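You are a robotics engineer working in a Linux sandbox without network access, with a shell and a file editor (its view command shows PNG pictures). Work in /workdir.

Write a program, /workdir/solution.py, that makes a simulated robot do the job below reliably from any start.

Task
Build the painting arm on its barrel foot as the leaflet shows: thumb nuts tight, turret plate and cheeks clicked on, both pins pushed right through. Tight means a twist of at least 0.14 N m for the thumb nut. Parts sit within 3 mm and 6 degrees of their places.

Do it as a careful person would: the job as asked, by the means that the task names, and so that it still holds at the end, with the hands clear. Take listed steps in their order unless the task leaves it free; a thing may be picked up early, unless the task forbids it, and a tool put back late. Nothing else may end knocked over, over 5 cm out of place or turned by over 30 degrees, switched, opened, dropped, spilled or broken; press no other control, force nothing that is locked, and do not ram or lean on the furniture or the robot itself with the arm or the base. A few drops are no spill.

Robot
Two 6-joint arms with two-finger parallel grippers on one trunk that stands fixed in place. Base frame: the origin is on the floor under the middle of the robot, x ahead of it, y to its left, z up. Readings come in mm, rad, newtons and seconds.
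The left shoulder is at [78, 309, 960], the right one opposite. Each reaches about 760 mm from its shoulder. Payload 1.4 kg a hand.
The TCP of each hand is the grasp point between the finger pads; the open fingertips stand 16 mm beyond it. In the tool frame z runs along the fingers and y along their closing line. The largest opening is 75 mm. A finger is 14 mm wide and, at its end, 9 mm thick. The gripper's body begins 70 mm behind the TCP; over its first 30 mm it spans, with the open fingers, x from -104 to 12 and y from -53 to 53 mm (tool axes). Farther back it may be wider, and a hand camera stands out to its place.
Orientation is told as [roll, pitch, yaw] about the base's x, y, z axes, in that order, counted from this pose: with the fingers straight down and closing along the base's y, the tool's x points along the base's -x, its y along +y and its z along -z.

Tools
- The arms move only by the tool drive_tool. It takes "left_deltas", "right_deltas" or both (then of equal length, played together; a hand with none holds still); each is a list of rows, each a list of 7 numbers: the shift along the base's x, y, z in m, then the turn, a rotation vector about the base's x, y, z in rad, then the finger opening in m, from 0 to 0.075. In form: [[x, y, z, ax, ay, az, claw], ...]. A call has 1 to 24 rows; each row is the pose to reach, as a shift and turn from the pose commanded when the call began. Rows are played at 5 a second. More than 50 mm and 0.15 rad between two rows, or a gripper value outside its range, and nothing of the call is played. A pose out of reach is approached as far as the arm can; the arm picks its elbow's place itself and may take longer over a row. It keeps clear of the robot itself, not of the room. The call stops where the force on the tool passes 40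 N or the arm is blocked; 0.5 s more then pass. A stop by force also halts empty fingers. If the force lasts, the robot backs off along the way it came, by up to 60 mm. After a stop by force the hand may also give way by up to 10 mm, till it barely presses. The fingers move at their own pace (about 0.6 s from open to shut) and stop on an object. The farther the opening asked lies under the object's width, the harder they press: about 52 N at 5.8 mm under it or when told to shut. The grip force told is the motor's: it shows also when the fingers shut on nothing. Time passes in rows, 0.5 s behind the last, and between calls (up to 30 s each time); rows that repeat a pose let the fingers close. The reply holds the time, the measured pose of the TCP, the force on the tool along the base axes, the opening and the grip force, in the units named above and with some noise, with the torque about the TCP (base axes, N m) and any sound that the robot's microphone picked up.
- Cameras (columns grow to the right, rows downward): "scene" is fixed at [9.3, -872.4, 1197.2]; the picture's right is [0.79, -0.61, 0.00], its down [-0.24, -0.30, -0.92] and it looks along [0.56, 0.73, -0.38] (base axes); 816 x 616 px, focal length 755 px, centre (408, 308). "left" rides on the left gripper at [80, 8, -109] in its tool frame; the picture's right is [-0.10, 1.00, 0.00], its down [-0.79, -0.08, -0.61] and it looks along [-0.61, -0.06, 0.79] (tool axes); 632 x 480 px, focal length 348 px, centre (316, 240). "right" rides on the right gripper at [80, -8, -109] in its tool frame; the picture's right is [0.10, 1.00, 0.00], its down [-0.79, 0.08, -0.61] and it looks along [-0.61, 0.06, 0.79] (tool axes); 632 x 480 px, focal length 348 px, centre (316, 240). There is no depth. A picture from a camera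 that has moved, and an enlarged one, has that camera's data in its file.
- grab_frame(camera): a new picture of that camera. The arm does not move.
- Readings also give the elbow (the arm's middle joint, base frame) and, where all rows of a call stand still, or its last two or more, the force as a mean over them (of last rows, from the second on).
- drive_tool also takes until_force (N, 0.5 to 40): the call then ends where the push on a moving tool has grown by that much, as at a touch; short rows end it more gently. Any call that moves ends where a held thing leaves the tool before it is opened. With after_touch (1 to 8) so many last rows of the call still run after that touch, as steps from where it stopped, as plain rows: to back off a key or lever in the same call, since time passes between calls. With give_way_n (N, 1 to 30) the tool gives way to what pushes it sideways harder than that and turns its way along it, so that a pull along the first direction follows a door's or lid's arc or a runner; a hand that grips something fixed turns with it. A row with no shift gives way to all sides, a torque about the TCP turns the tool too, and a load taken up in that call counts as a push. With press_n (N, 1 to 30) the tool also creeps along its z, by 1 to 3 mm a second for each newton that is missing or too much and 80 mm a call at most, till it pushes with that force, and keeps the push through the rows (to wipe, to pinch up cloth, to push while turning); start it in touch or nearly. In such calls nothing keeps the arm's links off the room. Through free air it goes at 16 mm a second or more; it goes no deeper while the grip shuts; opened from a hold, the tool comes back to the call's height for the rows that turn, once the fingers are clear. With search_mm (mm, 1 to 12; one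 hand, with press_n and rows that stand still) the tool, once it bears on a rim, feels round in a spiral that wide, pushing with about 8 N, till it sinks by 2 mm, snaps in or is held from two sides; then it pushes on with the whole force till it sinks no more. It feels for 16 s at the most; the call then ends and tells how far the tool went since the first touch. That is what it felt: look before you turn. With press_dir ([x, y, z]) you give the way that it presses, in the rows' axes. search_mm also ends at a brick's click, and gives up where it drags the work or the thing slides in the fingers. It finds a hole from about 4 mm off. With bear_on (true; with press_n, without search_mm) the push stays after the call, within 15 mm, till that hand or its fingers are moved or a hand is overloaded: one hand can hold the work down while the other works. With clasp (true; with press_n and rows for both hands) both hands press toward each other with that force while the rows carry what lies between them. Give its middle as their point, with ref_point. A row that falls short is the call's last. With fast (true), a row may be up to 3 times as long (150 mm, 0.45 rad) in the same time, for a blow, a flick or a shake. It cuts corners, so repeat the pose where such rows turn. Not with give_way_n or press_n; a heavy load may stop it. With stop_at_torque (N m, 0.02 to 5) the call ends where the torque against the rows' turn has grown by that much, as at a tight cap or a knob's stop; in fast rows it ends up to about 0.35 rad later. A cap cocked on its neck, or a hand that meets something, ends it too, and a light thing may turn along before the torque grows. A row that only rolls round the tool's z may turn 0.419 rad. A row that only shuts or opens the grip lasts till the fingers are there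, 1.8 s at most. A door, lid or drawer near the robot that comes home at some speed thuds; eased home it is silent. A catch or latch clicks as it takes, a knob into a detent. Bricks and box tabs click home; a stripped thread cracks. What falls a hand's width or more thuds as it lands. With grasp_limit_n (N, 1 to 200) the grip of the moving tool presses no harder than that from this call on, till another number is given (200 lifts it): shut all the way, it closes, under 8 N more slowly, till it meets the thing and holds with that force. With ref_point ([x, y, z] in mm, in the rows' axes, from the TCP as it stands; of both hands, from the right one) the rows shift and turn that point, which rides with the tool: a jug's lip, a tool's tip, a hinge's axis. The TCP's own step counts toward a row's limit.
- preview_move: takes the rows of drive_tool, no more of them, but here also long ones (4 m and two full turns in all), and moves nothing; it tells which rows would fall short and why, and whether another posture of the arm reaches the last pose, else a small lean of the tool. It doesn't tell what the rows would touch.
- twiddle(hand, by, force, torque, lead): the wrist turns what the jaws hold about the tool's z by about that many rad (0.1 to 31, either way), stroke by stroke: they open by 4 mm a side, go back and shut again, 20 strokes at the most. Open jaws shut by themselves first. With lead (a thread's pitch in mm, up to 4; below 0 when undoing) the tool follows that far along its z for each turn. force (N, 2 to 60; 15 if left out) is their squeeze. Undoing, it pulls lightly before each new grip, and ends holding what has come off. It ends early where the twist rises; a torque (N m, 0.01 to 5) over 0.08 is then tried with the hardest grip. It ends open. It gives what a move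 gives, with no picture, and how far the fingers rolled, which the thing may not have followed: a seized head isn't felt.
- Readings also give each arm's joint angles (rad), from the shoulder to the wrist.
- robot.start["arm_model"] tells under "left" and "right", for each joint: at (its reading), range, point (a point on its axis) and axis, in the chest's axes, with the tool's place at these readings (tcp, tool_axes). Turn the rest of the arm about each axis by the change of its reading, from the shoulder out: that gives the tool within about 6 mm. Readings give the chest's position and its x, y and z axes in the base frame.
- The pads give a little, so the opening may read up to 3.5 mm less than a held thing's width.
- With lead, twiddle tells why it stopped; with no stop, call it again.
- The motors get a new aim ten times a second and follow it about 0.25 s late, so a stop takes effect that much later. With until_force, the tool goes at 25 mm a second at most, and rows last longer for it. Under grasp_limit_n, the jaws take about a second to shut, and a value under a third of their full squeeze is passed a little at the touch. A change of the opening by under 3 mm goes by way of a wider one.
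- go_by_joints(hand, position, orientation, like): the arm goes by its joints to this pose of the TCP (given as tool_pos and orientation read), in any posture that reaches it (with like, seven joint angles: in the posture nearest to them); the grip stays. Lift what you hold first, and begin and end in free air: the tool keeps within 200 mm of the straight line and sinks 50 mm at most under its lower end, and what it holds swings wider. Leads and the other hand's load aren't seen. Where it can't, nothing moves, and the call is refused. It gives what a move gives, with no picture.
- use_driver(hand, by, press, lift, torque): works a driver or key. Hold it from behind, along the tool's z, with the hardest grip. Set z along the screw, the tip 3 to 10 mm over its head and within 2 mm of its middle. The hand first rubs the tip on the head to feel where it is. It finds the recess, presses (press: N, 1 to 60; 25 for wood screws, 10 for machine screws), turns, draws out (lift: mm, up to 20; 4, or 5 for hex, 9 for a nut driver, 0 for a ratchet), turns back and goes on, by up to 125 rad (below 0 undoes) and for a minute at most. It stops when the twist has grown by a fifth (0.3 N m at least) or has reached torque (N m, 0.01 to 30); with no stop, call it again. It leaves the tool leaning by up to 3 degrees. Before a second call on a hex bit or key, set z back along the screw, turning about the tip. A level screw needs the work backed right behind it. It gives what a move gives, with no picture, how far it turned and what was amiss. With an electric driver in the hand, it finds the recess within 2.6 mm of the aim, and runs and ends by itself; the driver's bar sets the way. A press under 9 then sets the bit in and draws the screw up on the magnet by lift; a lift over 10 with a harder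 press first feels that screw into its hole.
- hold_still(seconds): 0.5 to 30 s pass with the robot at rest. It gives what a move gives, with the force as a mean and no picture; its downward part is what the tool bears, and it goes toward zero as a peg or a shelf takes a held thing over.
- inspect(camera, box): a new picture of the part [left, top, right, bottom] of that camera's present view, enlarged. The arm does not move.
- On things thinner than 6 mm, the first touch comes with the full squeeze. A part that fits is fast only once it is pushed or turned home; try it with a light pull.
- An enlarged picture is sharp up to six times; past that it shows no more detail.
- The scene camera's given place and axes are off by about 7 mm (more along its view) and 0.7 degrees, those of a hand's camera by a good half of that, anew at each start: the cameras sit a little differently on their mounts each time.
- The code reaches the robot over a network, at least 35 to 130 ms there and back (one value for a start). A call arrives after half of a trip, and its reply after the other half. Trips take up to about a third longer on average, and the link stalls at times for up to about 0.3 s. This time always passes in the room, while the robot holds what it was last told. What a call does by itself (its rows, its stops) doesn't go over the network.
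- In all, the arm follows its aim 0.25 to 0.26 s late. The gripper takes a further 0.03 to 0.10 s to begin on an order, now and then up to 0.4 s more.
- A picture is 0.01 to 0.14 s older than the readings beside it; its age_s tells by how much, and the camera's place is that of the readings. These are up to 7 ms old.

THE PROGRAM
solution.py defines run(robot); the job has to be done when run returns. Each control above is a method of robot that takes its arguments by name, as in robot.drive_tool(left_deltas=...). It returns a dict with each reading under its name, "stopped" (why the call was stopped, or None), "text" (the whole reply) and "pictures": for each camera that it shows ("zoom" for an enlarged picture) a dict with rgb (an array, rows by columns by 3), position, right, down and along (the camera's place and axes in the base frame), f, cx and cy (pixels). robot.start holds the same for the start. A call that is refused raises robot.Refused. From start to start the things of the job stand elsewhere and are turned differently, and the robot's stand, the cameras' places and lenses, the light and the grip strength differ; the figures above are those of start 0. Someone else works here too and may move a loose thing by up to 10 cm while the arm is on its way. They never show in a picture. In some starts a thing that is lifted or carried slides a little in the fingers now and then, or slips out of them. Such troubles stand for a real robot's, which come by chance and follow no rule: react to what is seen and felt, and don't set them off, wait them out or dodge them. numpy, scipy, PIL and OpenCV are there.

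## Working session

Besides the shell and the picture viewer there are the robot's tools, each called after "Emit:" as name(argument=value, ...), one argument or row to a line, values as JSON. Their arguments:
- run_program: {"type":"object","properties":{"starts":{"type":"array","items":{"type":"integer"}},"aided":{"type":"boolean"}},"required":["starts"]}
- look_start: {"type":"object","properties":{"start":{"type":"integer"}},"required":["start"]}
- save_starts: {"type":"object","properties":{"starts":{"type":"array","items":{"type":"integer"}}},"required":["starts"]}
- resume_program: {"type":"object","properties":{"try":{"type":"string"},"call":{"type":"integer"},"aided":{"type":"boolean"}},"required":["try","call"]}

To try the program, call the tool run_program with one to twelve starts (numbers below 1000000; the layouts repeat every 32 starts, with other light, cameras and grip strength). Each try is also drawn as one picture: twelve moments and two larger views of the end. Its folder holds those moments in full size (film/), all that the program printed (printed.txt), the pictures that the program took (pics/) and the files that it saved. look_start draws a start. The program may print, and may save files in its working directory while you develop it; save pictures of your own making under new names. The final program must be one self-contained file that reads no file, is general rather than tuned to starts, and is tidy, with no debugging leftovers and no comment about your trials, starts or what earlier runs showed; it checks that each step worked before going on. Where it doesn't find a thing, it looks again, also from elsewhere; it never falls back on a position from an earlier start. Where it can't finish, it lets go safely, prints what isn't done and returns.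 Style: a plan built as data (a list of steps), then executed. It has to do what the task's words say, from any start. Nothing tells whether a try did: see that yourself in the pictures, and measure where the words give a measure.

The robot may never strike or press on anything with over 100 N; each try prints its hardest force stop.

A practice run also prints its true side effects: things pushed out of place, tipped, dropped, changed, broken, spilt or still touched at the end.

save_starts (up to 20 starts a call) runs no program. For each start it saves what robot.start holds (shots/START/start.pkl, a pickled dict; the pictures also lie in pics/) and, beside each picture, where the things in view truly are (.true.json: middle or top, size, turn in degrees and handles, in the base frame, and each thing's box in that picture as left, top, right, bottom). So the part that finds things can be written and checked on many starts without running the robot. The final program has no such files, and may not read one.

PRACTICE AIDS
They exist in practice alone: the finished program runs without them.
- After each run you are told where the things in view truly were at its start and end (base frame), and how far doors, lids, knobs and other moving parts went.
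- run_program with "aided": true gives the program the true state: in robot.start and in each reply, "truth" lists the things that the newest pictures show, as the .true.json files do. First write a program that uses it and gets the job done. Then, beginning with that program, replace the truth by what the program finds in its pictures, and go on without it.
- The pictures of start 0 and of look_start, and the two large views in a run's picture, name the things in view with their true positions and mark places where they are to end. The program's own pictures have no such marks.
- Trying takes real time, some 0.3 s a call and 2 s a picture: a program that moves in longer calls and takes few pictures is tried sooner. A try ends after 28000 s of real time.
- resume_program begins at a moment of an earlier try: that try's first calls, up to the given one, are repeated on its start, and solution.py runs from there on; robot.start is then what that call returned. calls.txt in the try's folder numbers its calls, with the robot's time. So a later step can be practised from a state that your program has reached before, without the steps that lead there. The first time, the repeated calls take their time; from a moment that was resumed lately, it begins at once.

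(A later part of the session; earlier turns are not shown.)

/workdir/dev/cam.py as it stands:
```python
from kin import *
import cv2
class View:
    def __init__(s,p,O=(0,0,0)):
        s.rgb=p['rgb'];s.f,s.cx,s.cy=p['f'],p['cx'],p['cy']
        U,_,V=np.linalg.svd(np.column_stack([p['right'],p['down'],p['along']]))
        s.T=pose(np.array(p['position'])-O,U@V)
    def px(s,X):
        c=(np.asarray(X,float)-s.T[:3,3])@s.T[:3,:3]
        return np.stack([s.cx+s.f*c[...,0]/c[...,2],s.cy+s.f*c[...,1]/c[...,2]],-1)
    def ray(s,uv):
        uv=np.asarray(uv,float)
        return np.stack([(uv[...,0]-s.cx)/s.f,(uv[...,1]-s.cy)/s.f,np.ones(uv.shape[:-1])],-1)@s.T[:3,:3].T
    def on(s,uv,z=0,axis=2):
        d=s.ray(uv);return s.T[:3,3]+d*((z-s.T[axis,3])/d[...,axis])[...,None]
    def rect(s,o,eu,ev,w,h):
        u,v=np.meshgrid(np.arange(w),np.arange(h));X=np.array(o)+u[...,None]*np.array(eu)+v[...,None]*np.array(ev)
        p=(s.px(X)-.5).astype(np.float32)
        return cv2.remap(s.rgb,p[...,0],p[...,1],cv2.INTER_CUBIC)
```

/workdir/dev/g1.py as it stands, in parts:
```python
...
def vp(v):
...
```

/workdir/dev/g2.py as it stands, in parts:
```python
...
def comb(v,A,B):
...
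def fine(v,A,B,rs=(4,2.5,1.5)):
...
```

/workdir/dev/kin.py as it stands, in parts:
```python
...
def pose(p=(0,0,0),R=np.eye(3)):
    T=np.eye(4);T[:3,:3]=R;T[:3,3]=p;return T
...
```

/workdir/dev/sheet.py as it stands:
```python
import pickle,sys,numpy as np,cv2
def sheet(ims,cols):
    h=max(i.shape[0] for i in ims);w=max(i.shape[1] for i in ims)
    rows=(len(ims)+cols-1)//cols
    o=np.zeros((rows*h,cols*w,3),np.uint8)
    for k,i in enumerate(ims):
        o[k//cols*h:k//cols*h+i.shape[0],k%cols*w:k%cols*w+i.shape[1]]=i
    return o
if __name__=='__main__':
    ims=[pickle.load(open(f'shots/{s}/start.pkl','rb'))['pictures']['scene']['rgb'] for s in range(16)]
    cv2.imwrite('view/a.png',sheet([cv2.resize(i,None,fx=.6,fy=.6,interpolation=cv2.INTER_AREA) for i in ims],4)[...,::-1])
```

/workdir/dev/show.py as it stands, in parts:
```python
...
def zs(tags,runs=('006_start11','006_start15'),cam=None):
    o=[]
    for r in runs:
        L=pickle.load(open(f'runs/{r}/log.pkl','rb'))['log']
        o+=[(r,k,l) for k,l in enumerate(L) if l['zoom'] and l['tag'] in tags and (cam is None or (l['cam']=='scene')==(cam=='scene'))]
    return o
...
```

View /workdir/view/b.png

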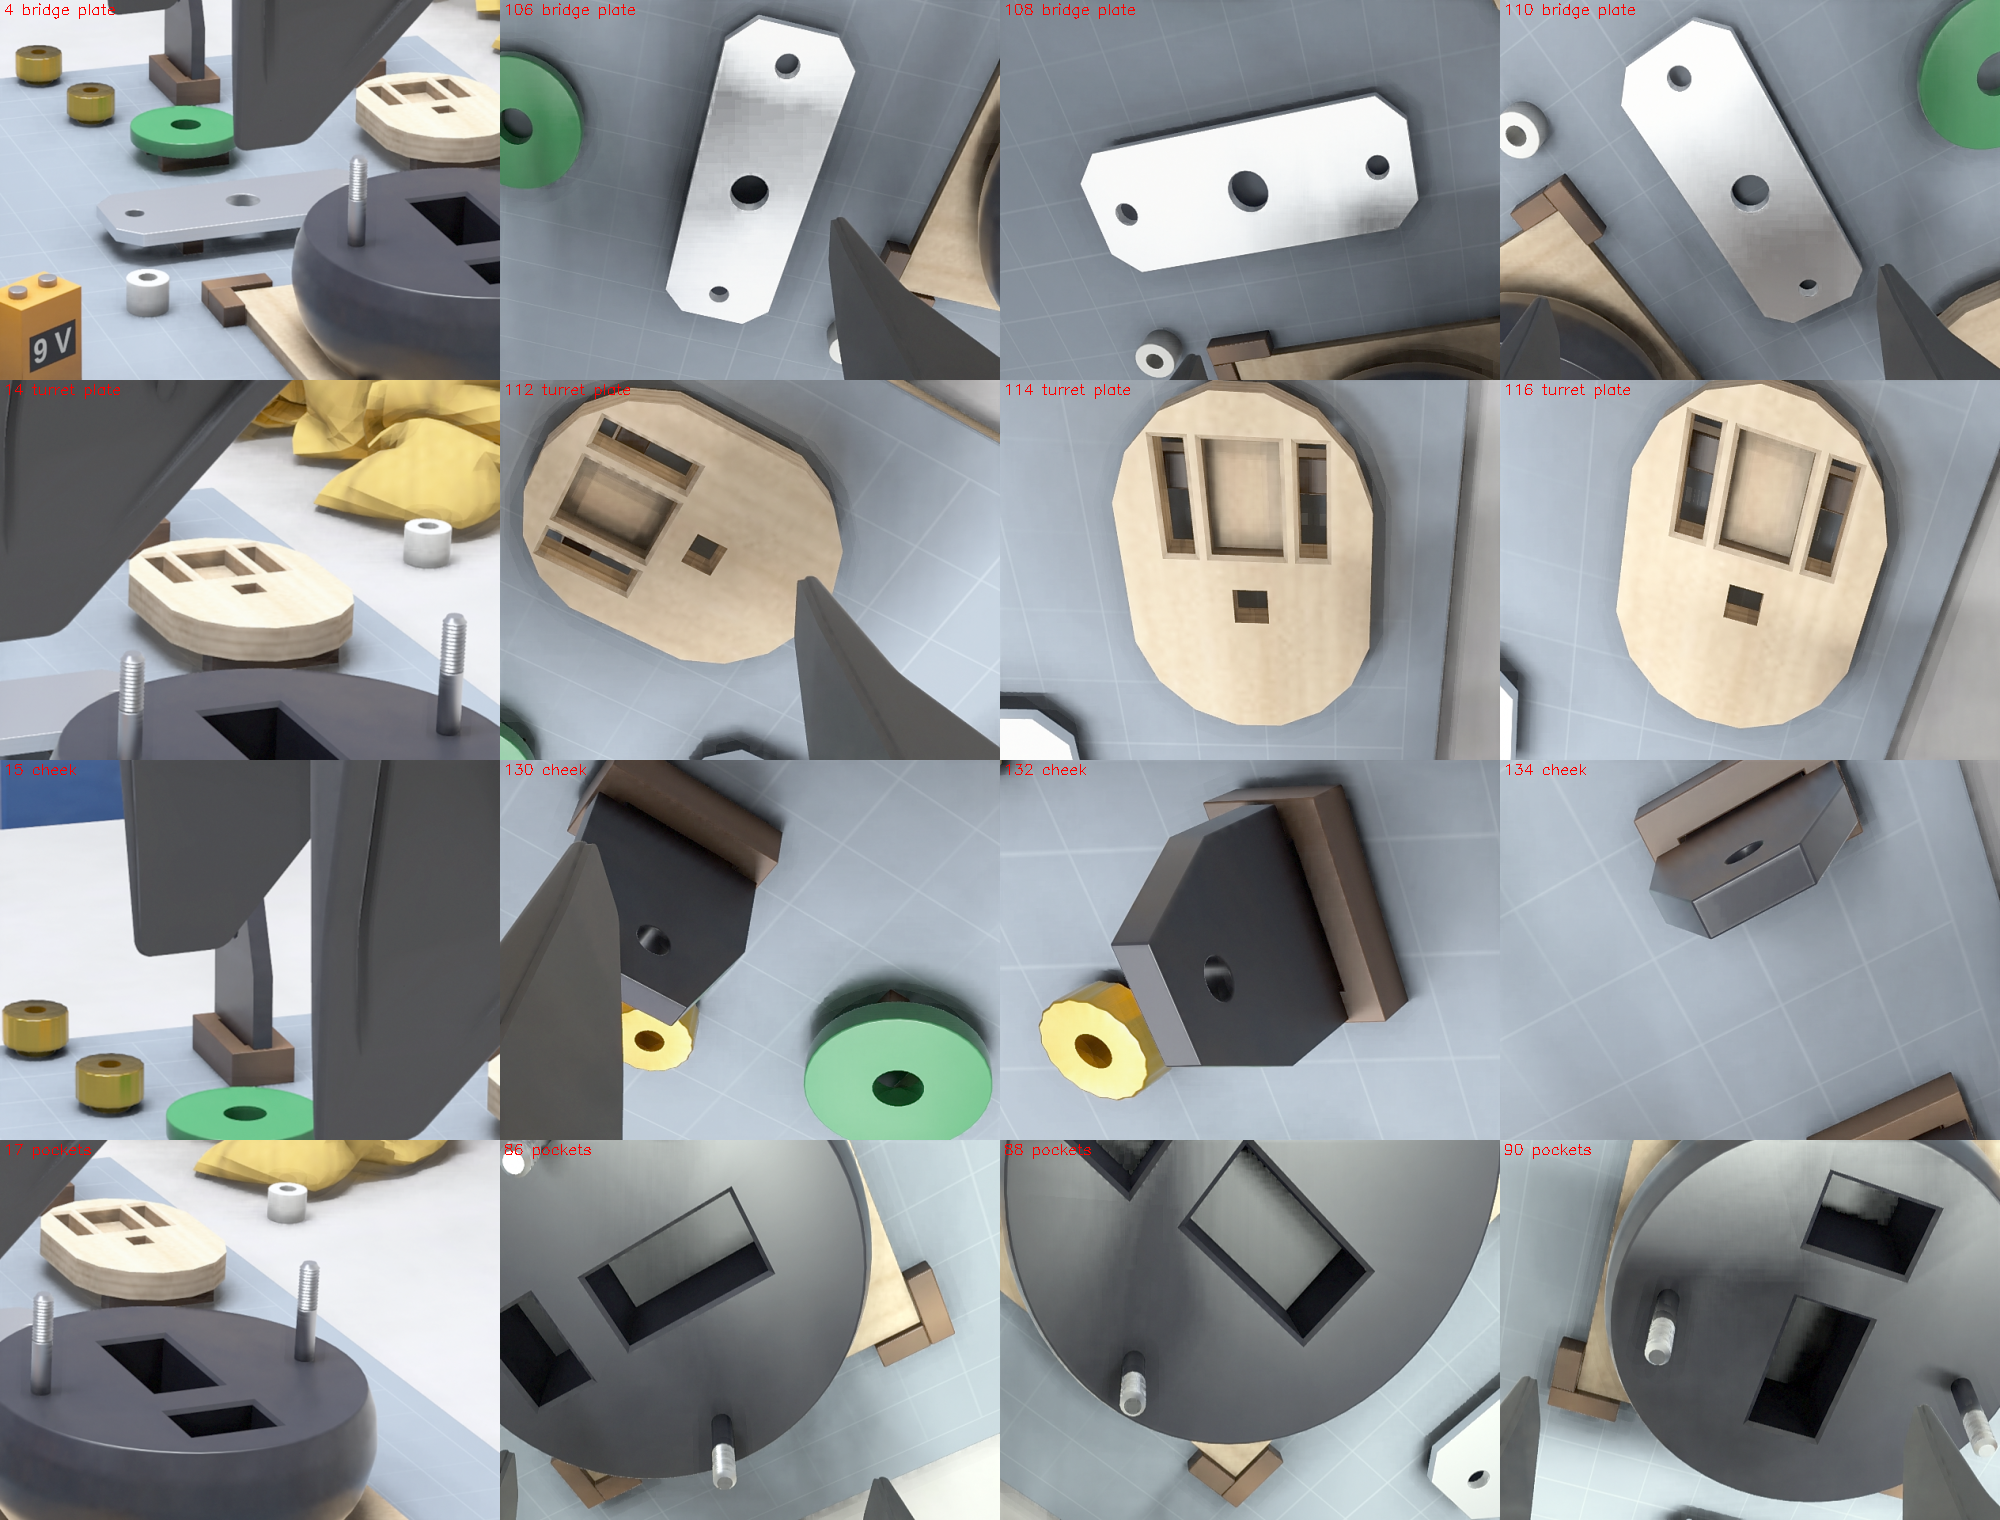

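View /workdir/view/a.png

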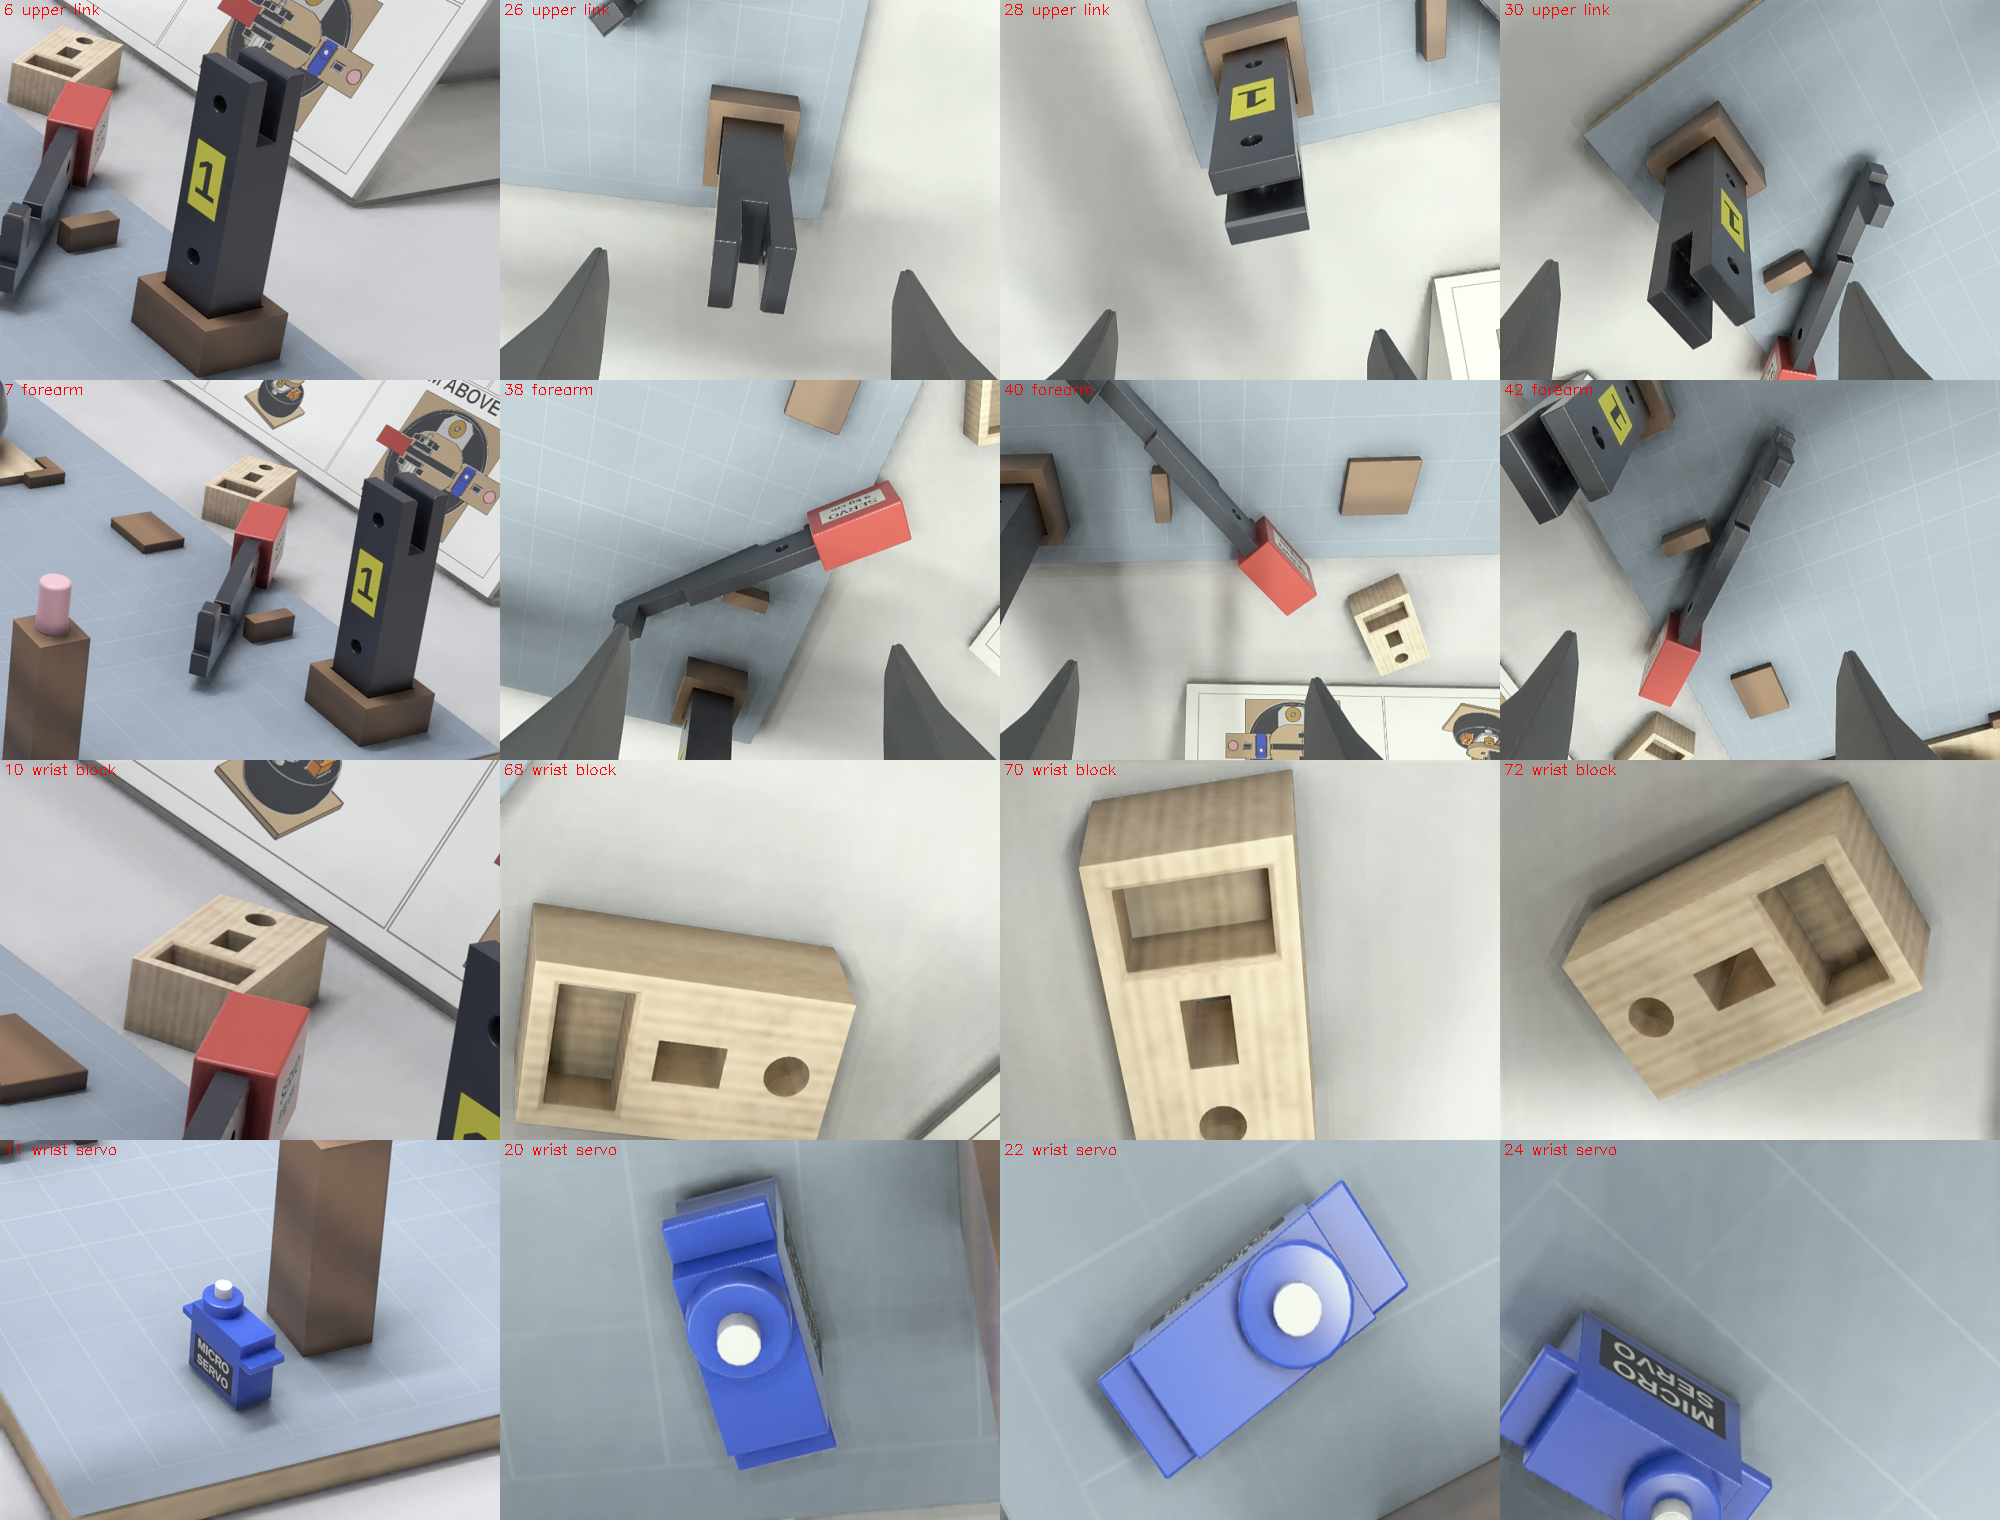

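```bash
cd /workdir; cat > dev/loc0.py <<'E'
from g2 import *
for r in ('006_start11','006_start15'):
    D=pickle.load(open(f'runs/{r}/log.pkl','rb'));T=None
    for k,l in enumerate(D['log']):
        if l['cam']=='scene': continue
        if not l['zoom']:
            v=View(l['pic'],D['O']);p0=v.T[:3,3].copy()
            try: vp(v);comb(v,20,20);o=fine(v,20,20)
            except Exception: o=(0,9,0)
            T=v.T if o[2]>25 and o[1]<.2 else None
            if l['tag'] in('barrel','pockets'): print(r,k,l['tag'],(v.T[:3,3]-p0).round(1),o[0],round(o[1],2))
        l['Tc']=T
    pickle.dump(D,open(f'runs/{r}/log.pkl','wb'))
E
python3 dev/loc0.py; cat > dev/ortho.py <<'E'
from cam import *
import pickle
from sheet import sheet
_D={}
def getv(r,k):
    if r not in _D: _D[r]=pickle.load(open(f'runs/{r}/log.pkl','rb'))
    l=_D[r]['log'][k];v=View(l['pic'],_D[r]['O']);v.T=l['Tc'].copy() if l.get('Tc') is not None else v.T;return v
def ortho(v,T,w,h,s,step=5,g=.6):
    """plane z=0 of T, x to the right, y up, centred"""
    ex,ey=T[:3,0]/s,-T[:3,1]/s;W,H=int(w*s),int(h*s)
    im=v.rect(T[:3,3]-ex*(W/2)-ey*(H/2),ex,ey,W,H);im=(255*(im/255.)**g).astype(np.uint8);o=im.copy()
    for x in np.arange(-200,200,step):
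        u=int(round(W/2+x*s));cv2.line(o,(u,0),(u,H),(255,0,0) if x%(2*step)==0 else (0,160,255))
        u2=int(round(H/2-x*s));cv2.line(o,(0,u2),(W,u2),(255,0,0) if x%(2*step)==0 else (0,160,255))
    im=cv2.addWeighted(im,.75,o,.25,0)
    for x in np.arange(-200,200,2*step):
        cv2.putText(im,f'{x:g}',(int(W/2+x*s)-8,12),0,.4,(255,0,0));cv2.putText(im,f'{x:g}',(0,int(H/2-x*s)+4),0,.4,(255,0,0))
    return im
def save(ims,c): cv2.imwrite('view/a.png',sheet(ims,c)[...,::-1])
E
python3 - <<'E'
import sys;sys.path.insert(0,'dev')
from ortho import *
r='006_start11'
save([ortho(getv(r,k),pose([10,-30,z]),160,160,4,10) for k,z in ((80,6),(82,6),(84,6))],3)
E
```

```text
006_start11 79 barrel [-7.8 -9.5  3.2] 165 0.05
006_start11 81 barrel [6.  0.7 2.2] 117 0.06
006_start11 83 barrel [-8.1 -9.8  5. ] 198 0.06
006_start11 85 pockets [ -6.9 -10.1   2.7] 172 0.05
006_start11 87 pockets [5.7 1.  2.3] 113 0.06
006_start11 89 pockets [-8.1 -9.5  5.3] 213 0.06
006_start11 97 barrel [-2.1 -8.3  5.5] 209 0.08
006_start11 99 barrel [-2.4 -9.4  5.3] 240 0.07
006_start11 101 pockets [-7.5  9.5  4.9] 288 0.11
006_start11 103 pockets [-1.3 -4.6 -0.4] 197 0.07
006_start15 61 barrel [ 1.  -5.1  1.9] 161 0.07
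006_start15 63 barrel [ 2.7 -7.6  2.5] 165 0.07
006_start15 65 pockets [-0.3 -5.9 -2. ] 218 0.08
006_start15 67 pockets [ 4.6 -3.1  5.1] 117 0.07
006_start15 69 barrel [6.7 4.3 0.8] 214 0.06
006_start15 71 barrel [ 8.2 -7.6 -0.4] 154 0.06
006_start15 73 barrel [-1.1 -8.3  1.7] 108 0.05
006_start15 75 pockets [0.7 9.8 9.6] 132 0.05
006_start15 77 pockets [3.1 0.3 7.3] 102 0.05
006_start15 79 pockets [3.7 1.2 7.5] 114 0.05
```

View /workdir/view/a.png

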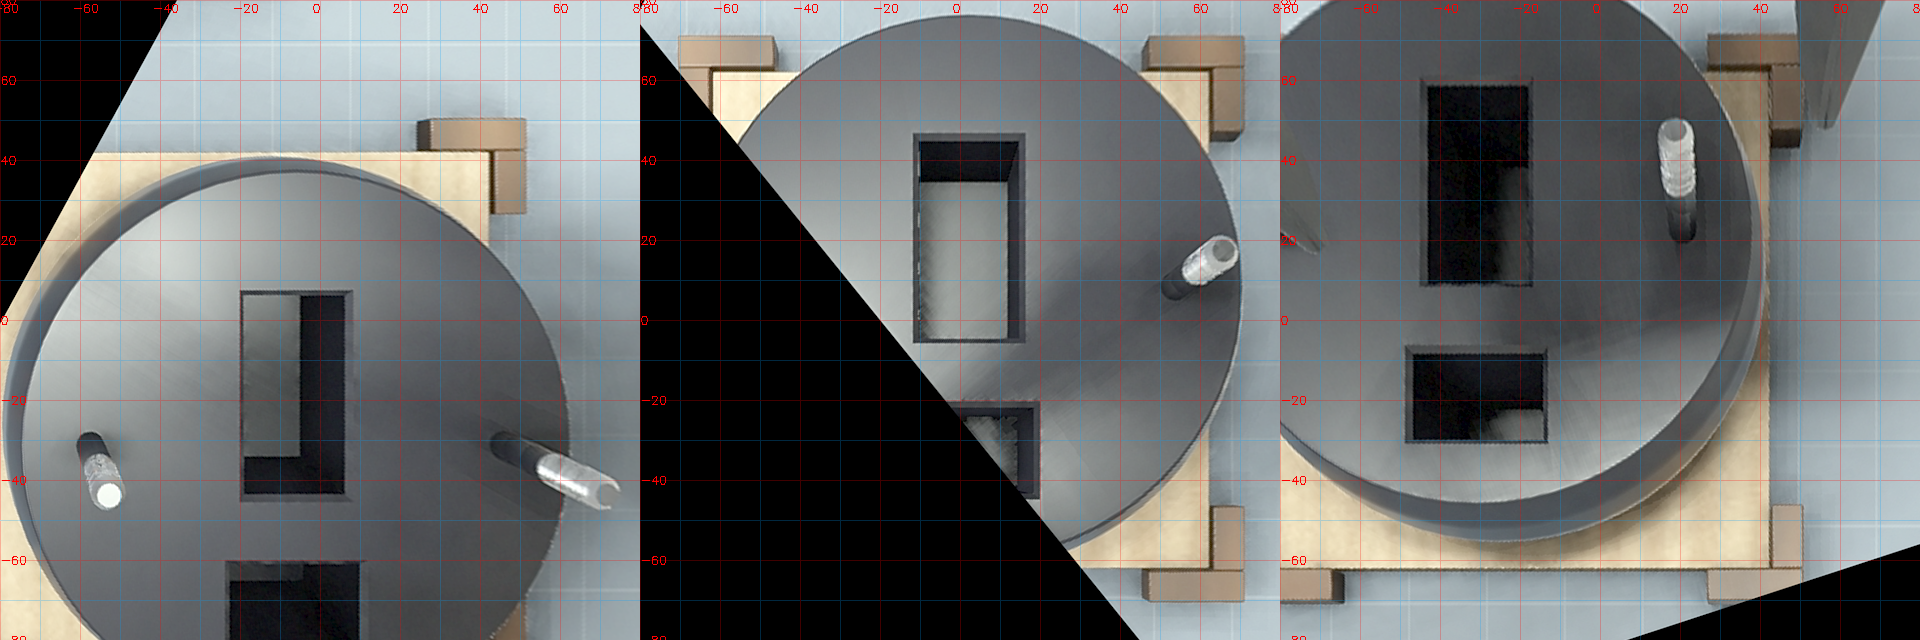

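```bash
cd /workdir; mkdir -p src; cat > src/00_geom.py <<'E'
import itertools

import cv2
import numpy as np
from scipy.ndimage import gaussian_filter1d, maximum_filter1d
from scipy.spatial import ConvexHull
from scipy.spatial.transform import Rotation

# ---------------------------------------------------------------- poses (mm, rad)

EX, EY, EZ = np.eye(3)
DEG = np.pi / 180
norm = np.linalg.norm


def vec(*values):
    return np.array(values, float)


def unit(v):
    return np.asarray(v, float) / np.maximum(norm(v, axis=-1, keepdims=True), 1e-9)


def rot(v):
    return cv2.Rodrigues(np.asarray(v, float))[0]


def rotvec(R):
    return Rotation.from_matrix(R).as_rotvec()


def rx(a):
    c, s = np.cos(a), np.sin(a)
    return np.array([[1, 0, 0], [0, c, -s], [0, s, c]])


def ry(a):
    c, s = np.cos(a), np.sin(a)
    return np.array([[c, 0, s], [0, 1, 0], [-s, 0, c]])


def rz(a):
    c, s = np.cos(a), np.sin(a)
    return np.array([[c, -s, 0], [s, c, 0], [0, 0, 1]])


def pose(p=(0, 0, 0), R=None):
    T = np.eye(4)
    T[:3, 3] = p
    if R is not None:
        T[:3, :3] = R
    return T


def inv(T):
    return pose(-T[:3, :3].T @ T[:3, 3], T[:3, :3].T)


def put(T, points):
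    return np.asarray(points, float) @ T[:3, :3].T + T[:3, 3]


def shifted(T, shift):
    return pose(T[:3, 3] + shift, T[:3, :3])


def nudged(T, step, pivot=None):
    """T turned by step[3:] about the pivot (its own origin if none), then shifted by step[:3]."""
    pivot = T[:3, 3] if pivot is None else pivot
    R = rot(step[3:])
    return pose(pivot + R @ (T[:3, 3] - pivot) + step[:3], R @ T[:3, :3])


def gap(A, B):
    """The shift and turn that lead from pose A to pose B."""
    return np.r_[B[:3, 3] - A[:3, 3], rotvec(B[:3, :3] @ A[:3, :3].T)]


def angle(a, b):
    return np.arccos(np.clip(unit(a) @ unit(b), -1, 1))


def aligning(a, b):
    """The least turn that brings direction a onto direction b."""
    return rot(unit(np.cross(a, b)) * angle(a, b))


def spread(shift, turn, R=None):
    """Covariance of a pose from its deviations in mm and degrees, along the axes R."""
    C = np.diag(np.r_[np.broadcast_to(shift, 3), np.broadcast_to(turn, 3) * DEG] ** 2)
    A = np.kron(np.eye(2), np.eye(3) if R is None else R)
    return A @ C @ A.T


E
cat > src/10_shapes.py <<'E'
# ---------------------------------------------------------------- shapes

def rect(u0, u1, v0, v1):
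    return [(u0, v0), (u1, v0), (u1, v1), (u0, v1)]


def circle(u, v, r, n=24, phase=0.0):
    a = phase + np.arange(n) * 2 * np.pi / n
    r = r * 2 / (1 + np.cos(np.pi / n)) if n > 16 else r
    return np.c_[u + r * np.cos(a), v + r * np.sin(a)]


def layer(outline, at, axis=2):
    """A flat outline set across the given axis."""
    return np.insert(np.asarray(outline, float), axis, at, axis=1)


def prism(outline, lo, hi, axis=2):
    return np.r_[layer(outline, lo, axis), layer(outline, hi, axis)]


def box(x0, x1, y0, y1, z0, z1):
    return prism(rect(x0, x1, y0, y1), z0, z1)


def turned(u, v, profile, axis=2, n=24):
    """A round body from (radius, height) pairs."""
    return np.vstack([layer(circle(u, v, r, n), at, axis) for r, at in profile])


def mark(outline, at, axis=2, side=1, weight=1.0):
    """A line on a flat face: the rim of a hole or a label."""
    return layer(outline, at, axis), side * np.eye(3)[axis], weight


class Solid:
    """A convex body."""

    def __init__(self, points):
        hull = ConvexHull(points)
        self.corners = points[hull.vertices]
        planes = hull.equations[np.unique(hull.equations.round(4) + 0.0, axis=0, return_index=True)[1]]
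        self.normals, self.offsets = planes[:, :3], planes[:, 3]
        self.centre = (points.min(0) + points.max(0)) / 2
        self.radius = norm(points - self.centre, axis=1).max()
        self.edges = []
        for i, neighbours in enumerate(hull.neighbors):
            for k, j in enumerate(neighbours):
                n1, n2 = hull.equations[i, :3], hull.equations[j, :3]
                if i < j and n1 @ n2 < 0.99995:
                    self.edges.append((*points[np.delete(hull.simplices[i], k)], n1, n2))

    def distance(self, points):
        """How far the points lie outside, at least (negative inside)."""
        return (points @ self.normals.T + self.offsets).max(-1)

    def hides(self, eye, points, swell):
        """Which of the lines of sight from the eye to the points pass through it."""
        rays = points - eye
        along = np.clip(rays @ (self.centre - eye) / (rays * rays).sum(1), 0, 1)
        hidden = norm(eye + along[:, None] * rays - self.centre, axis=1) < self.radius + max(swell, 0)
        if hidden.any():
            rate = rays[hidden] @ self.normals.T
            rate[np.abs(rate) < 1e-9] = 1e-9
            t = -(self.normals @ eye + self.offsets - swell) / rate
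            enter = np.where(rate < 0, t, 0).max(1).clip(0)
            hidden[hidden] = enter < np.minimum(np.where(rate > 0, t, 1).min(1), 1)
        return hidden


class Shape:
    """Convex bodies and the lines on them, sampled as points along the edges that a camera may see."""

    def __init__(self, bodies, marks=(), step=1.0):
        self.solids = [Solid(np.asarray(b, float)) for b in bodies]
        self.corners = np.vstack([s.corners for s in self.solids])
        self.centre = (self.corners.min(0) + self.corners.max(0)) / 2
        self.radius = norm(self.corners - self.centre, axis=1).max()
        lines = [(*e, k, 1.0) for k, s in enumerate(self.solids) for e in s.edges]
        lines += [(a, b, n, n, -1, w) for loop, n, w in marks for a, b in zip(loop, np.roll(loop, 1, 0))]
        a, b, n1, n2, owner, weight = (np.array(column) for column in zip(*lines))
        count = np.maximum(np.round(norm(b - a, axis=1) / step), 1).astype(int)
        line = np.repeat(np.arange(len(a)), count)
        share = np.concatenate([(np.arange(n) + 0.5) / n for n in count])
        points = a[line] + share[:, None] * (b - a)[line]
        keep = ~self.seams(points, n1[line], n2[line], owner[line])
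        line = line[keep]
        self.points, self.tangents, self.weights = points[keep], unit(b - a)[line], weight[line]
        self.n1, self.n2 = n1[line], n2[line]
        self.smooth = ((n1 * n2).sum(1) > 0.9)[line] & (owner[line] >= 0)
        cells = np.unique(np.round(self.points / max(3.0, step)), axis=0, return_index=True)[1]
        self.skin = self.points[cells]

    def seams(self, points, n1, n2, owner):
        """Which edge points are buried in, or flush with, another of the bodies."""
        def inside(direction):
            found = np.zeros(len(points), bool)
            for k, solid in enumerate(self.solids):
                found |= (solid.distance(points + 0.2 * direction) < 0) & (owner != k)
            return found

        cos = (n1 * n2).sum(1, keepdims=True)
        t1, t2 = unit(cos * n1 - n2), unit(cos * n2 - n1)
        buried = inside(t1 + 0.4 * n1) & inside(t2 + 0.4 * n2)
        flush = [inside(-t - 0.4 * n) & ~inside(-t + 0.4 * n) for t, n in ((t1, n1), (t2, n2))]
        return (buried | flush[0] | flush[1]) & (owner >= 0)

    def distance(self, points, within=1e3):
        """A lower bound of each point's distance from the shape, exact only under 'within'."""
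        out = np.full(len(points), float(within))
        for solid in self.solids:
            near = norm(points - solid.centre, axis=1) < solid.radius + within
            if near.any():
                out[near] = np.minimum(out[near], solid.distance(points[near]))
        return out


def hidden_by(bodies, eye, points, swell):
    """Which points the (shape, pose) bodies, grown by swell, hide from the eye."""
    hidden = np.zeros(len(points), bool)
    for shape, T in bodies:
        back = inv(T)
        e, p = put(back, eye), put(back, points)
        rays = p - e
        along = np.clip(rays @ (shape.centre - e) / (rays * rays).sum(1), 0, 1)
        near = np.flatnonzero(norm(e + along[:, None] * rays - shape.centre, axis=1) < shape.radius + 3)
        for solid in shape.solids:
            near = near[~hidden[near]]
            if len(near):
                hidden[near] = solid.hides(e, p[near], swell)
    return hidden


def clearance(a, Ta, b, Tb, within=15.0):
    """The least distance between two shapes, up to 'within'."""
    T = inv(Tb) @ Ta
    if norm(put(T, a.centre) - b.centre) > a.radius + b.radius + within:
        return within
    return min(b.distance(put(T, a.skin), within).min(), a.distance(put(inv(T), b.skin), within).min())


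E
cat > src/30_vision.py <<'E'
# ---------------------------------------------------------------- pictures and edge fitting

RANDOM = np.random.default_rng(0)
LIFT = (255 * (np.arange(256) / 255) ** 0.6).astype(np.float32)


def picture_pose(picture):
    u, _, v = np.linalg.svd(np.column_stack([picture["right"], picture["down"], picture["along"]]))
    return pose(picture["position"], u @ v)


def sample(image, uv):
    flat = (uv.reshape(len(uv), -1, 2) - 0.5).astype(np.float32)
    values = cv2.remap(image, flat[..., 0], flat[..., 1], cv2.INTER_LINEAR, borderMode=cv2.BORDER_REPLICATE)
    return values.reshape(uv.shape[:-1] + image.shape[2:])


class View:
    """A picture with its camera's pose, and the bodies that may stand in its way."""

    def __init__(self, picture, T, blockers=()):
        self.rgb, self.T, self.blockers = picture["rgb"], T, list(blockers)
        self.f, self.middle = picture["f"], vec(picture["cx"], picture["cy"])
        self.size = vec(*self.rgb.shape[1::-1])
        self.lifted = cv2.GaussianBlur(LIFT[self.rgb], (0, 0), 0.7)
        self.mat = None

    @property
    def eye(self):
        return self.T[:3, 3]

    def depth(self, points):
        return (np.asarray(points) - self.eye) @ self.T[:3, 2]

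    def pixel(self, points):
        c = (np.asarray(points, float) - self.eye) @ self.T[:3, :3]
        return self.middle + self.f * c[..., :2] / np.maximum(c[..., 2:], 1.0)

    def ray(self, uv):
        xy = (np.asarray(uv, float) - self.middle) / self.f
        return unit(np.concatenate([xy, np.ones_like(xy[..., :1])], -1) @ self.T[:3, :3].T)

    def on_level(self, uv, z=0.0):
        d = self.ray(uv)
        return self.eye + d * ((z - self.eye[2]) / np.minimum(d[..., 2:], -1e-3))

    def shows(self, points, border=3):
        uv = self.pixel(points)
        return (self.depth(points) > 20) & (uv > border).all(-1) & (uv < self.size - border).all(-1)

    def slopes(self, points, normals, pivot):
        """How many pixels the points move along the normals for each part of a small shift and turn."""
        c = (points - self.eye) @ self.T[:3, :3]
        g = np.c_[normals, -(normals * c[:, :2]).sum(1) / c[:, 2]] * (self.f / c[:, 2:]) @ self.T[:3, :3].T
        return np.c_[g, np.cross(points - pivot, g)]

    def outline(self, shape, T, others=(), most=350):
        """The shape's edge points that this view shows: (points, tangents, weights)."""
        to_eye = unit(put(inv(T), self.eye) - shape.points)
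        a, b = (to_eye * shape.n1).sum(1), (to_eye * shape.n2).sum(1)
        facing = np.where(shape.smooth, a * b < 0, np.maximum(a, b) > 0.08)
        facing &= np.abs((to_eye * shape.tangents).sum(1)) < 0.96
        index = np.flatnonzero(facing & self.shows(put(T, shape.points), 5))
        index = index[::max(1, len(index) // (2 * most))]
        points = put(T, shape.points[index])
        seen = ~hidden_by([(shape, T)], self.eye, points, -0.06)
        seen[seen] = ~hidden_by(others, self.eye, points[seen], -0.06)
        seen[seen] = ~hidden_by(self.blockers, self.eye, points[seen], 0.7)
        index = index[seen]
        index = index[np.linspace(0, len(index) - 1, min(most, len(index))).astype(int)]
        weights = shape.weights[index] * np.where(a[index] * b[index] < 0, 1.0, 0.6)
        return put(T, shape.points[index]), shape.tangents[index] @ T[:3, :3].T, weights


class Probes:
    """Search lines across a model's projected lines, with the likely places of the true line on each."""

    def __init__(self, view, points, tangents, weights, pivot, cov, ridge=False):
        uv = view.pixel(points)
        along = unit(view.pixel(points + 0.1 * tangents) - uv)
        self.normals = np.c_[-along[:, 1], along[:, 0]]
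        self.J = view.slopes(points, self.normals, pivot)
        self.weights, self.uv, self.ridge = weights, uv, ridge
        doubt = np.sqrt(((self.J @ cov) * self.J).sum(1))
        self.reach = int(np.clip(2.6 * np.percentile(doubt, 80) + 4, 5, 60))
        across = np.arange(-self.reach, self.reach + 1.0)[:, None] * self.normals[:, None]
        if ridge:
            bases = view.pixel(points[:, None] + np.linspace(-7, 7, 9)[:, None] * tangents[:, None])
            grey = sample(view.lifted, bases[:, :, None] + across[:, None]).mean((1, 3))
            width = max(1.0, view.f / 650)
            strength = (gaussian_filter1d(grey, 0.6 * width) - gaussian_filter1d(grey, 2.0 * width)).clip(0)
            level, self.sharpness = strength / (strength + 0.35), 0.25 * width
        else:
            bases = uv[:, None] + np.array([-2.0, 0, 2])[:, None] * along[:, None]
            colour = sample(view.lifted, bases[:, :, None] + across[:, None])
            strength = norm(np.gradient(colour.mean(1), axis=1), axis=-1)
            aslant = norm(colour[:, 2] - colour[:, 0], axis=-1) / 4
            clean = (strength - 1.3 * aslant - 0.5).clip(0)
            level, self.sharpness = clean / (clean + 4.0), 0.6
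        before, after = np.roll(strength, 1, 1), np.roll(strength, -1, 1)
        peak = (strength >= before) & (strength > after)
        peak[:, [0, -1]] = False
        self.level = level * peak * np.sqrt(strength / (maximum_filter1d(strength, 9, axis=1) + 1e-6))
        bend = np.minimum(before - 2 * strength + after, -1e-6)
        self.places = np.arange(-self.reach, self.reach + 1.0) + (0.5 * (before - after) / bend).clip(-0.5, 0.5)

    def field(self, blur):
        out = self.level.copy()
        for k in range(1, min(int(2 * blur) + 1, self.reach)):
            fall = np.exp(-0.5 * (k / blur) ** 2)
            out[:, k:] = np.maximum(out[:, k:], fall * self.level[:, :-k])
            out[:, :-k] = np.maximum(out[:, :-k], fall * self.level[:, k:])
        return (out - 0.7 * out.mean(1, keepdims=True)) * self.weights[:, None]

    def scores(self, steps, blur):
        index = np.rint(steps @ self.J.T + self.reach).astype(np.int32).clip(0, 2 * self.reach)
        return self.field(blur).ravel()[index + np.arange(len(self.J)) * (2 * self.reach + 1)].sum(1)

    def nearest(self, step, blur):
        """For each line, the offset of its best match and that match's worth."""
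        miss = self.places - (self.J @ step)[:, None]
        worth = self.level / (1 + (miss / blur) ** 2) ** 2
        rows, best = np.arange(len(worth)), worth.argmax(1)
        return self.places[rows, best], worth[rows, best]


class Fit:
    """A fitted pose, its covariance about the pivot, and how well the pictures bear it out (0 to 1)."""

    def __init__(self, T, cov, score=0.0, support=0.0, probes=()):
        self.T, self.cov, self.score, self.support, self.probes = T, cov, score, support, probes

    def doubt(self):
        """The largest deviation in mm and in degrees."""
        return (np.sqrt(np.linalg.eigvalsh(self.cov[:3, :3])[-1]),
                np.sqrt(np.linalg.eigvalsh(self.cov[3:, 3:])[-1]) / DEG)


def search(probes, offset, prior, cov):
    """The step that best lays the model's lines on the pictures', by narrowing random search."""
    total = sum(p.weights.sum() for p in probes)
    J = np.vstack([p.J for p in probes])
    best, cloud = np.zeros(6), cov
    for count in (1500, 500, 300, 300):
        pixels = np.sqrt(((J @ cloud) * J).sum(1).mean())
        if pixels < 0.8:
            break
        steps = best + RANDOM.standard_normal((count, 6)) @ np.linalg.cholesky(cloud).T
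        steps[0] = best
        away = steps + offset
        score = sum(p.scores(steps, max(1.0, pixels / 3)) for p in probes) / total
        order = np.argsort(0.006 * ((away @ prior) * away).sum(1) - score)
        best = steps[order[0]]
        leaders = steps[order[:20]] - best
        cloud = 0.3 * leaders.T @ leaders / 20 + 0.03 * cloud
    return best


def fit_pose(make_probes, T0, cov, pivot, rounds=3):
    """Fits a pose to pictures. The pivot (own frame) is the point that the prior covariance refers to."""
    prior = np.linalg.inv(cov)
    T, doubt, fit = T0, cov, Fit(T0, cov)
    for k in range(rounds):
        probes = make_probes(T, put(T, pivot), doubt)
        if sum(len(p.J) for p in probes) < 12:
            return Fit(T0, cov)
        offset = gap(T0 @ pose(pivot), T @ pose(pivot))
        step = search(probes, offset, prior, doubt) if k < rounds - 1 else np.zeros(6)
        for blur in (3.0, 2.0, 1.5, 1.2, 1.2):
            H, g, support = prior.copy(), -prior @ offset, 0.0
            for p in probes:
                target, worth = p.nearest(step, blur * (0.7 if p.ridge else 1))
                w = worth * p.weights / p.sharpness ** 2 / 4
                H += (p.J * w[:, None]).T @ p.J
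                g += p.J.T @ (w * target)
                support += worth @ p.weights
            step = np.linalg.solve(H, g)
        T = nudged(T, step, put(T, pivot))
        fit = Fit(T, np.linalg.inv(H), support / sum(p.weights.sum() for p in probes), support, probes)
        fit.step = step
        doubt = fit.cov + doubt * (0.15 if k < rounds - 2 else 0.01)
    return fit


def fit_shape(shape, T0, cov, views, others=(), pivot=None, rounds=3, most=300):
    def make_probes(T, about, doubt):
        outlines = [(view, view.outline(shape, T, others, most)) for view in views]
        return [Probes(view, *lines, about, doubt) for view, lines in outlines if len(lines[0]) > 3]

    return fit_pose(make_probes, T0, cov, shape.centre if pivot is None else pivot, rounds)


E
cat > dev/lib.py <<'E'
import glob,os,pickle,sys,time,json
for _f in sorted(glob.glob('/workdir/src/[0-9]*.py')): exec(compile(open(_f).read(),_f,'exec'))
np.set_printoptions(precision=2,suppress=True,linewidth=170)
def sheet(ims,cols):
    h=max(i.shape[0] for i in ims);w=max(i.shape[1] for i in ims);rows=(len(ims)+cols-1)//cols
    o=np.zeros((rows*h,cols*w,3),np.uint8)
    for k,i in enumerate(ims): o[k//cols*h:k//cols*h+i.shape[0],k%cols*w:k%cols*w+i.shape[1]]=i
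    return o
def save(ims,c,name='a',scale=1):
    o=sheet(ims,c)
    if scale!=1: o=cv2.resize(o,None,fx=scale,fy=scale,interpolation=cv2.INTER_AREA)
    cv2.imwrite(f'/workdir/view/{name}.png',np.ascontiguousarray(o[...,::-1]))
def gam(i,g=.65): return (255*(i/255.)**g).astype(np.uint8)
def draw(v,bodies,text='',im=None,col=((255,0,0),(0,255,0),(0,255,255),(255,0,255),(255,255,0))):
    im=gam(v.rgb) if im is None else im
    for k,(s,T) in enumerate(bodies):
        P=v.outline(s,T,[b for j,b in enumerate(bodies) if j!=k],900)[0]
        for u in v.pixel(P): cv2.circle(im,(int((u[0]-.5)*16),int((u[1]-.5)*16)),10,col[k%len(col)],-1,cv2.LINE_AA,4)
    if text: cv2.putText(im,text,(3,18),0,.6,(0,0,0),3);cv2.putText(im,text,(3,18),0,.6,(255,255,0),1)
    return im
def ortho(v,T,w,h,s,step=5):
    W,H=int(w*s),int(h*s);u,vv=np.meshgrid((np.arange(W)-W/2)/s,(H/2-np.arange(H))/s)
    im=gam(sample(v.rgb,v.pixel(put(T,np.stack([u,vv,0*u],-1)))),.6);o=im.copy()
    for x in np.arange(-400,400,step):
        c=(255,0,0) if x%(2*step)==0 else (0,160,255)
        a=int(round(W/2+x*s));cv2.line(o,(a,0),(a,H),c);a=int(round(H/2-x*s));cv2.line(o,(0,a),(W,a),c)
    im=cv2.addWeighted(im,.75,o,.25,0)
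    for x in np.arange(-400,400,2*step):
        cv2.putText(im,f'{x:g}',(int(W/2+x*s)-8,12),0,.4,(255,0,0));cv2.putText(im,f'{x:g}',(0,int(H/2-x*s)+4),0,.4,(255,0,0))
    return im
E
python3 - <<'E'
import sys;sys.path.insert(0,'dev')
from lib import *
D=pickle.load(open('runs/006_start11/log.pkl','rb'))
def gv(k,sh=(0,0,0)):
    l=D['log'][k];return View(l['pic'],shifted(l['Tc'],vec(-10,30,0)+sh))
ims=[ortho(gv(25),pose([60,-320,0]),200,160,3,10),ortho(gv(37),pose([60,-200,5]),200,160,3,10),ortho(gv(129),pose([0,260,0]),200,160,3,10)]
for k,l in enumerate(D['log']):
    if not l['zoom'] and l['cam']!='scene': print(k,l['tag'][:7],l['Tc'] is not None,end='; ')
ims+=[ortho(gv(k),pose(p),200,160,3,10) for k,p in ((19,(-120,-310,0)),(55,(-120,-160,0)),(123,(-120,260,0)))]
save(ims,3)
E
```

```text
19 wrist s True; 21 wrist s True; 23 wrist s True; 25 upper l True; 27 upper l False; 29 upper l True; 31 pink wr True; 33 pink wr True; 35 pink wr True; 37 forearm True; 39 forearm True; 41 forearm True; 43 elbow p True; 45 elbow p True; 47 elbow p True; 49 base se True; 51 base se True; 53 base se True; 55 rests True; 57 rests True; 59 rests True; 61 shoulde True; 63 shoulde True; 65 shoulde True; 67 wrist b True; 69 wrist b False; 71 wrist b True; 73 battery True; 75 battery True; 77 battery True; 79 barrel True; 81 barrel True; 83 barrel True; 85 pockets True; 87 pockets True; 89 pockets True; 91 spacer True; 93 spacer True; 95 spacer True; 97 barrel True; 99 barrel True; 101 pockets True; 103 pockets True; 105 bridge  True; 107 bridge  True; 109 bridge  True; 111 turret  True; 113 turret  True; 115 turret  True; 117 bearing True; 119 bearing True; 121 bearing True; 123 thumb n True; 125 thumb n True; 127 thumb n True; 129 cheek True; 131 cheek True; 133 cheek True; 
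```

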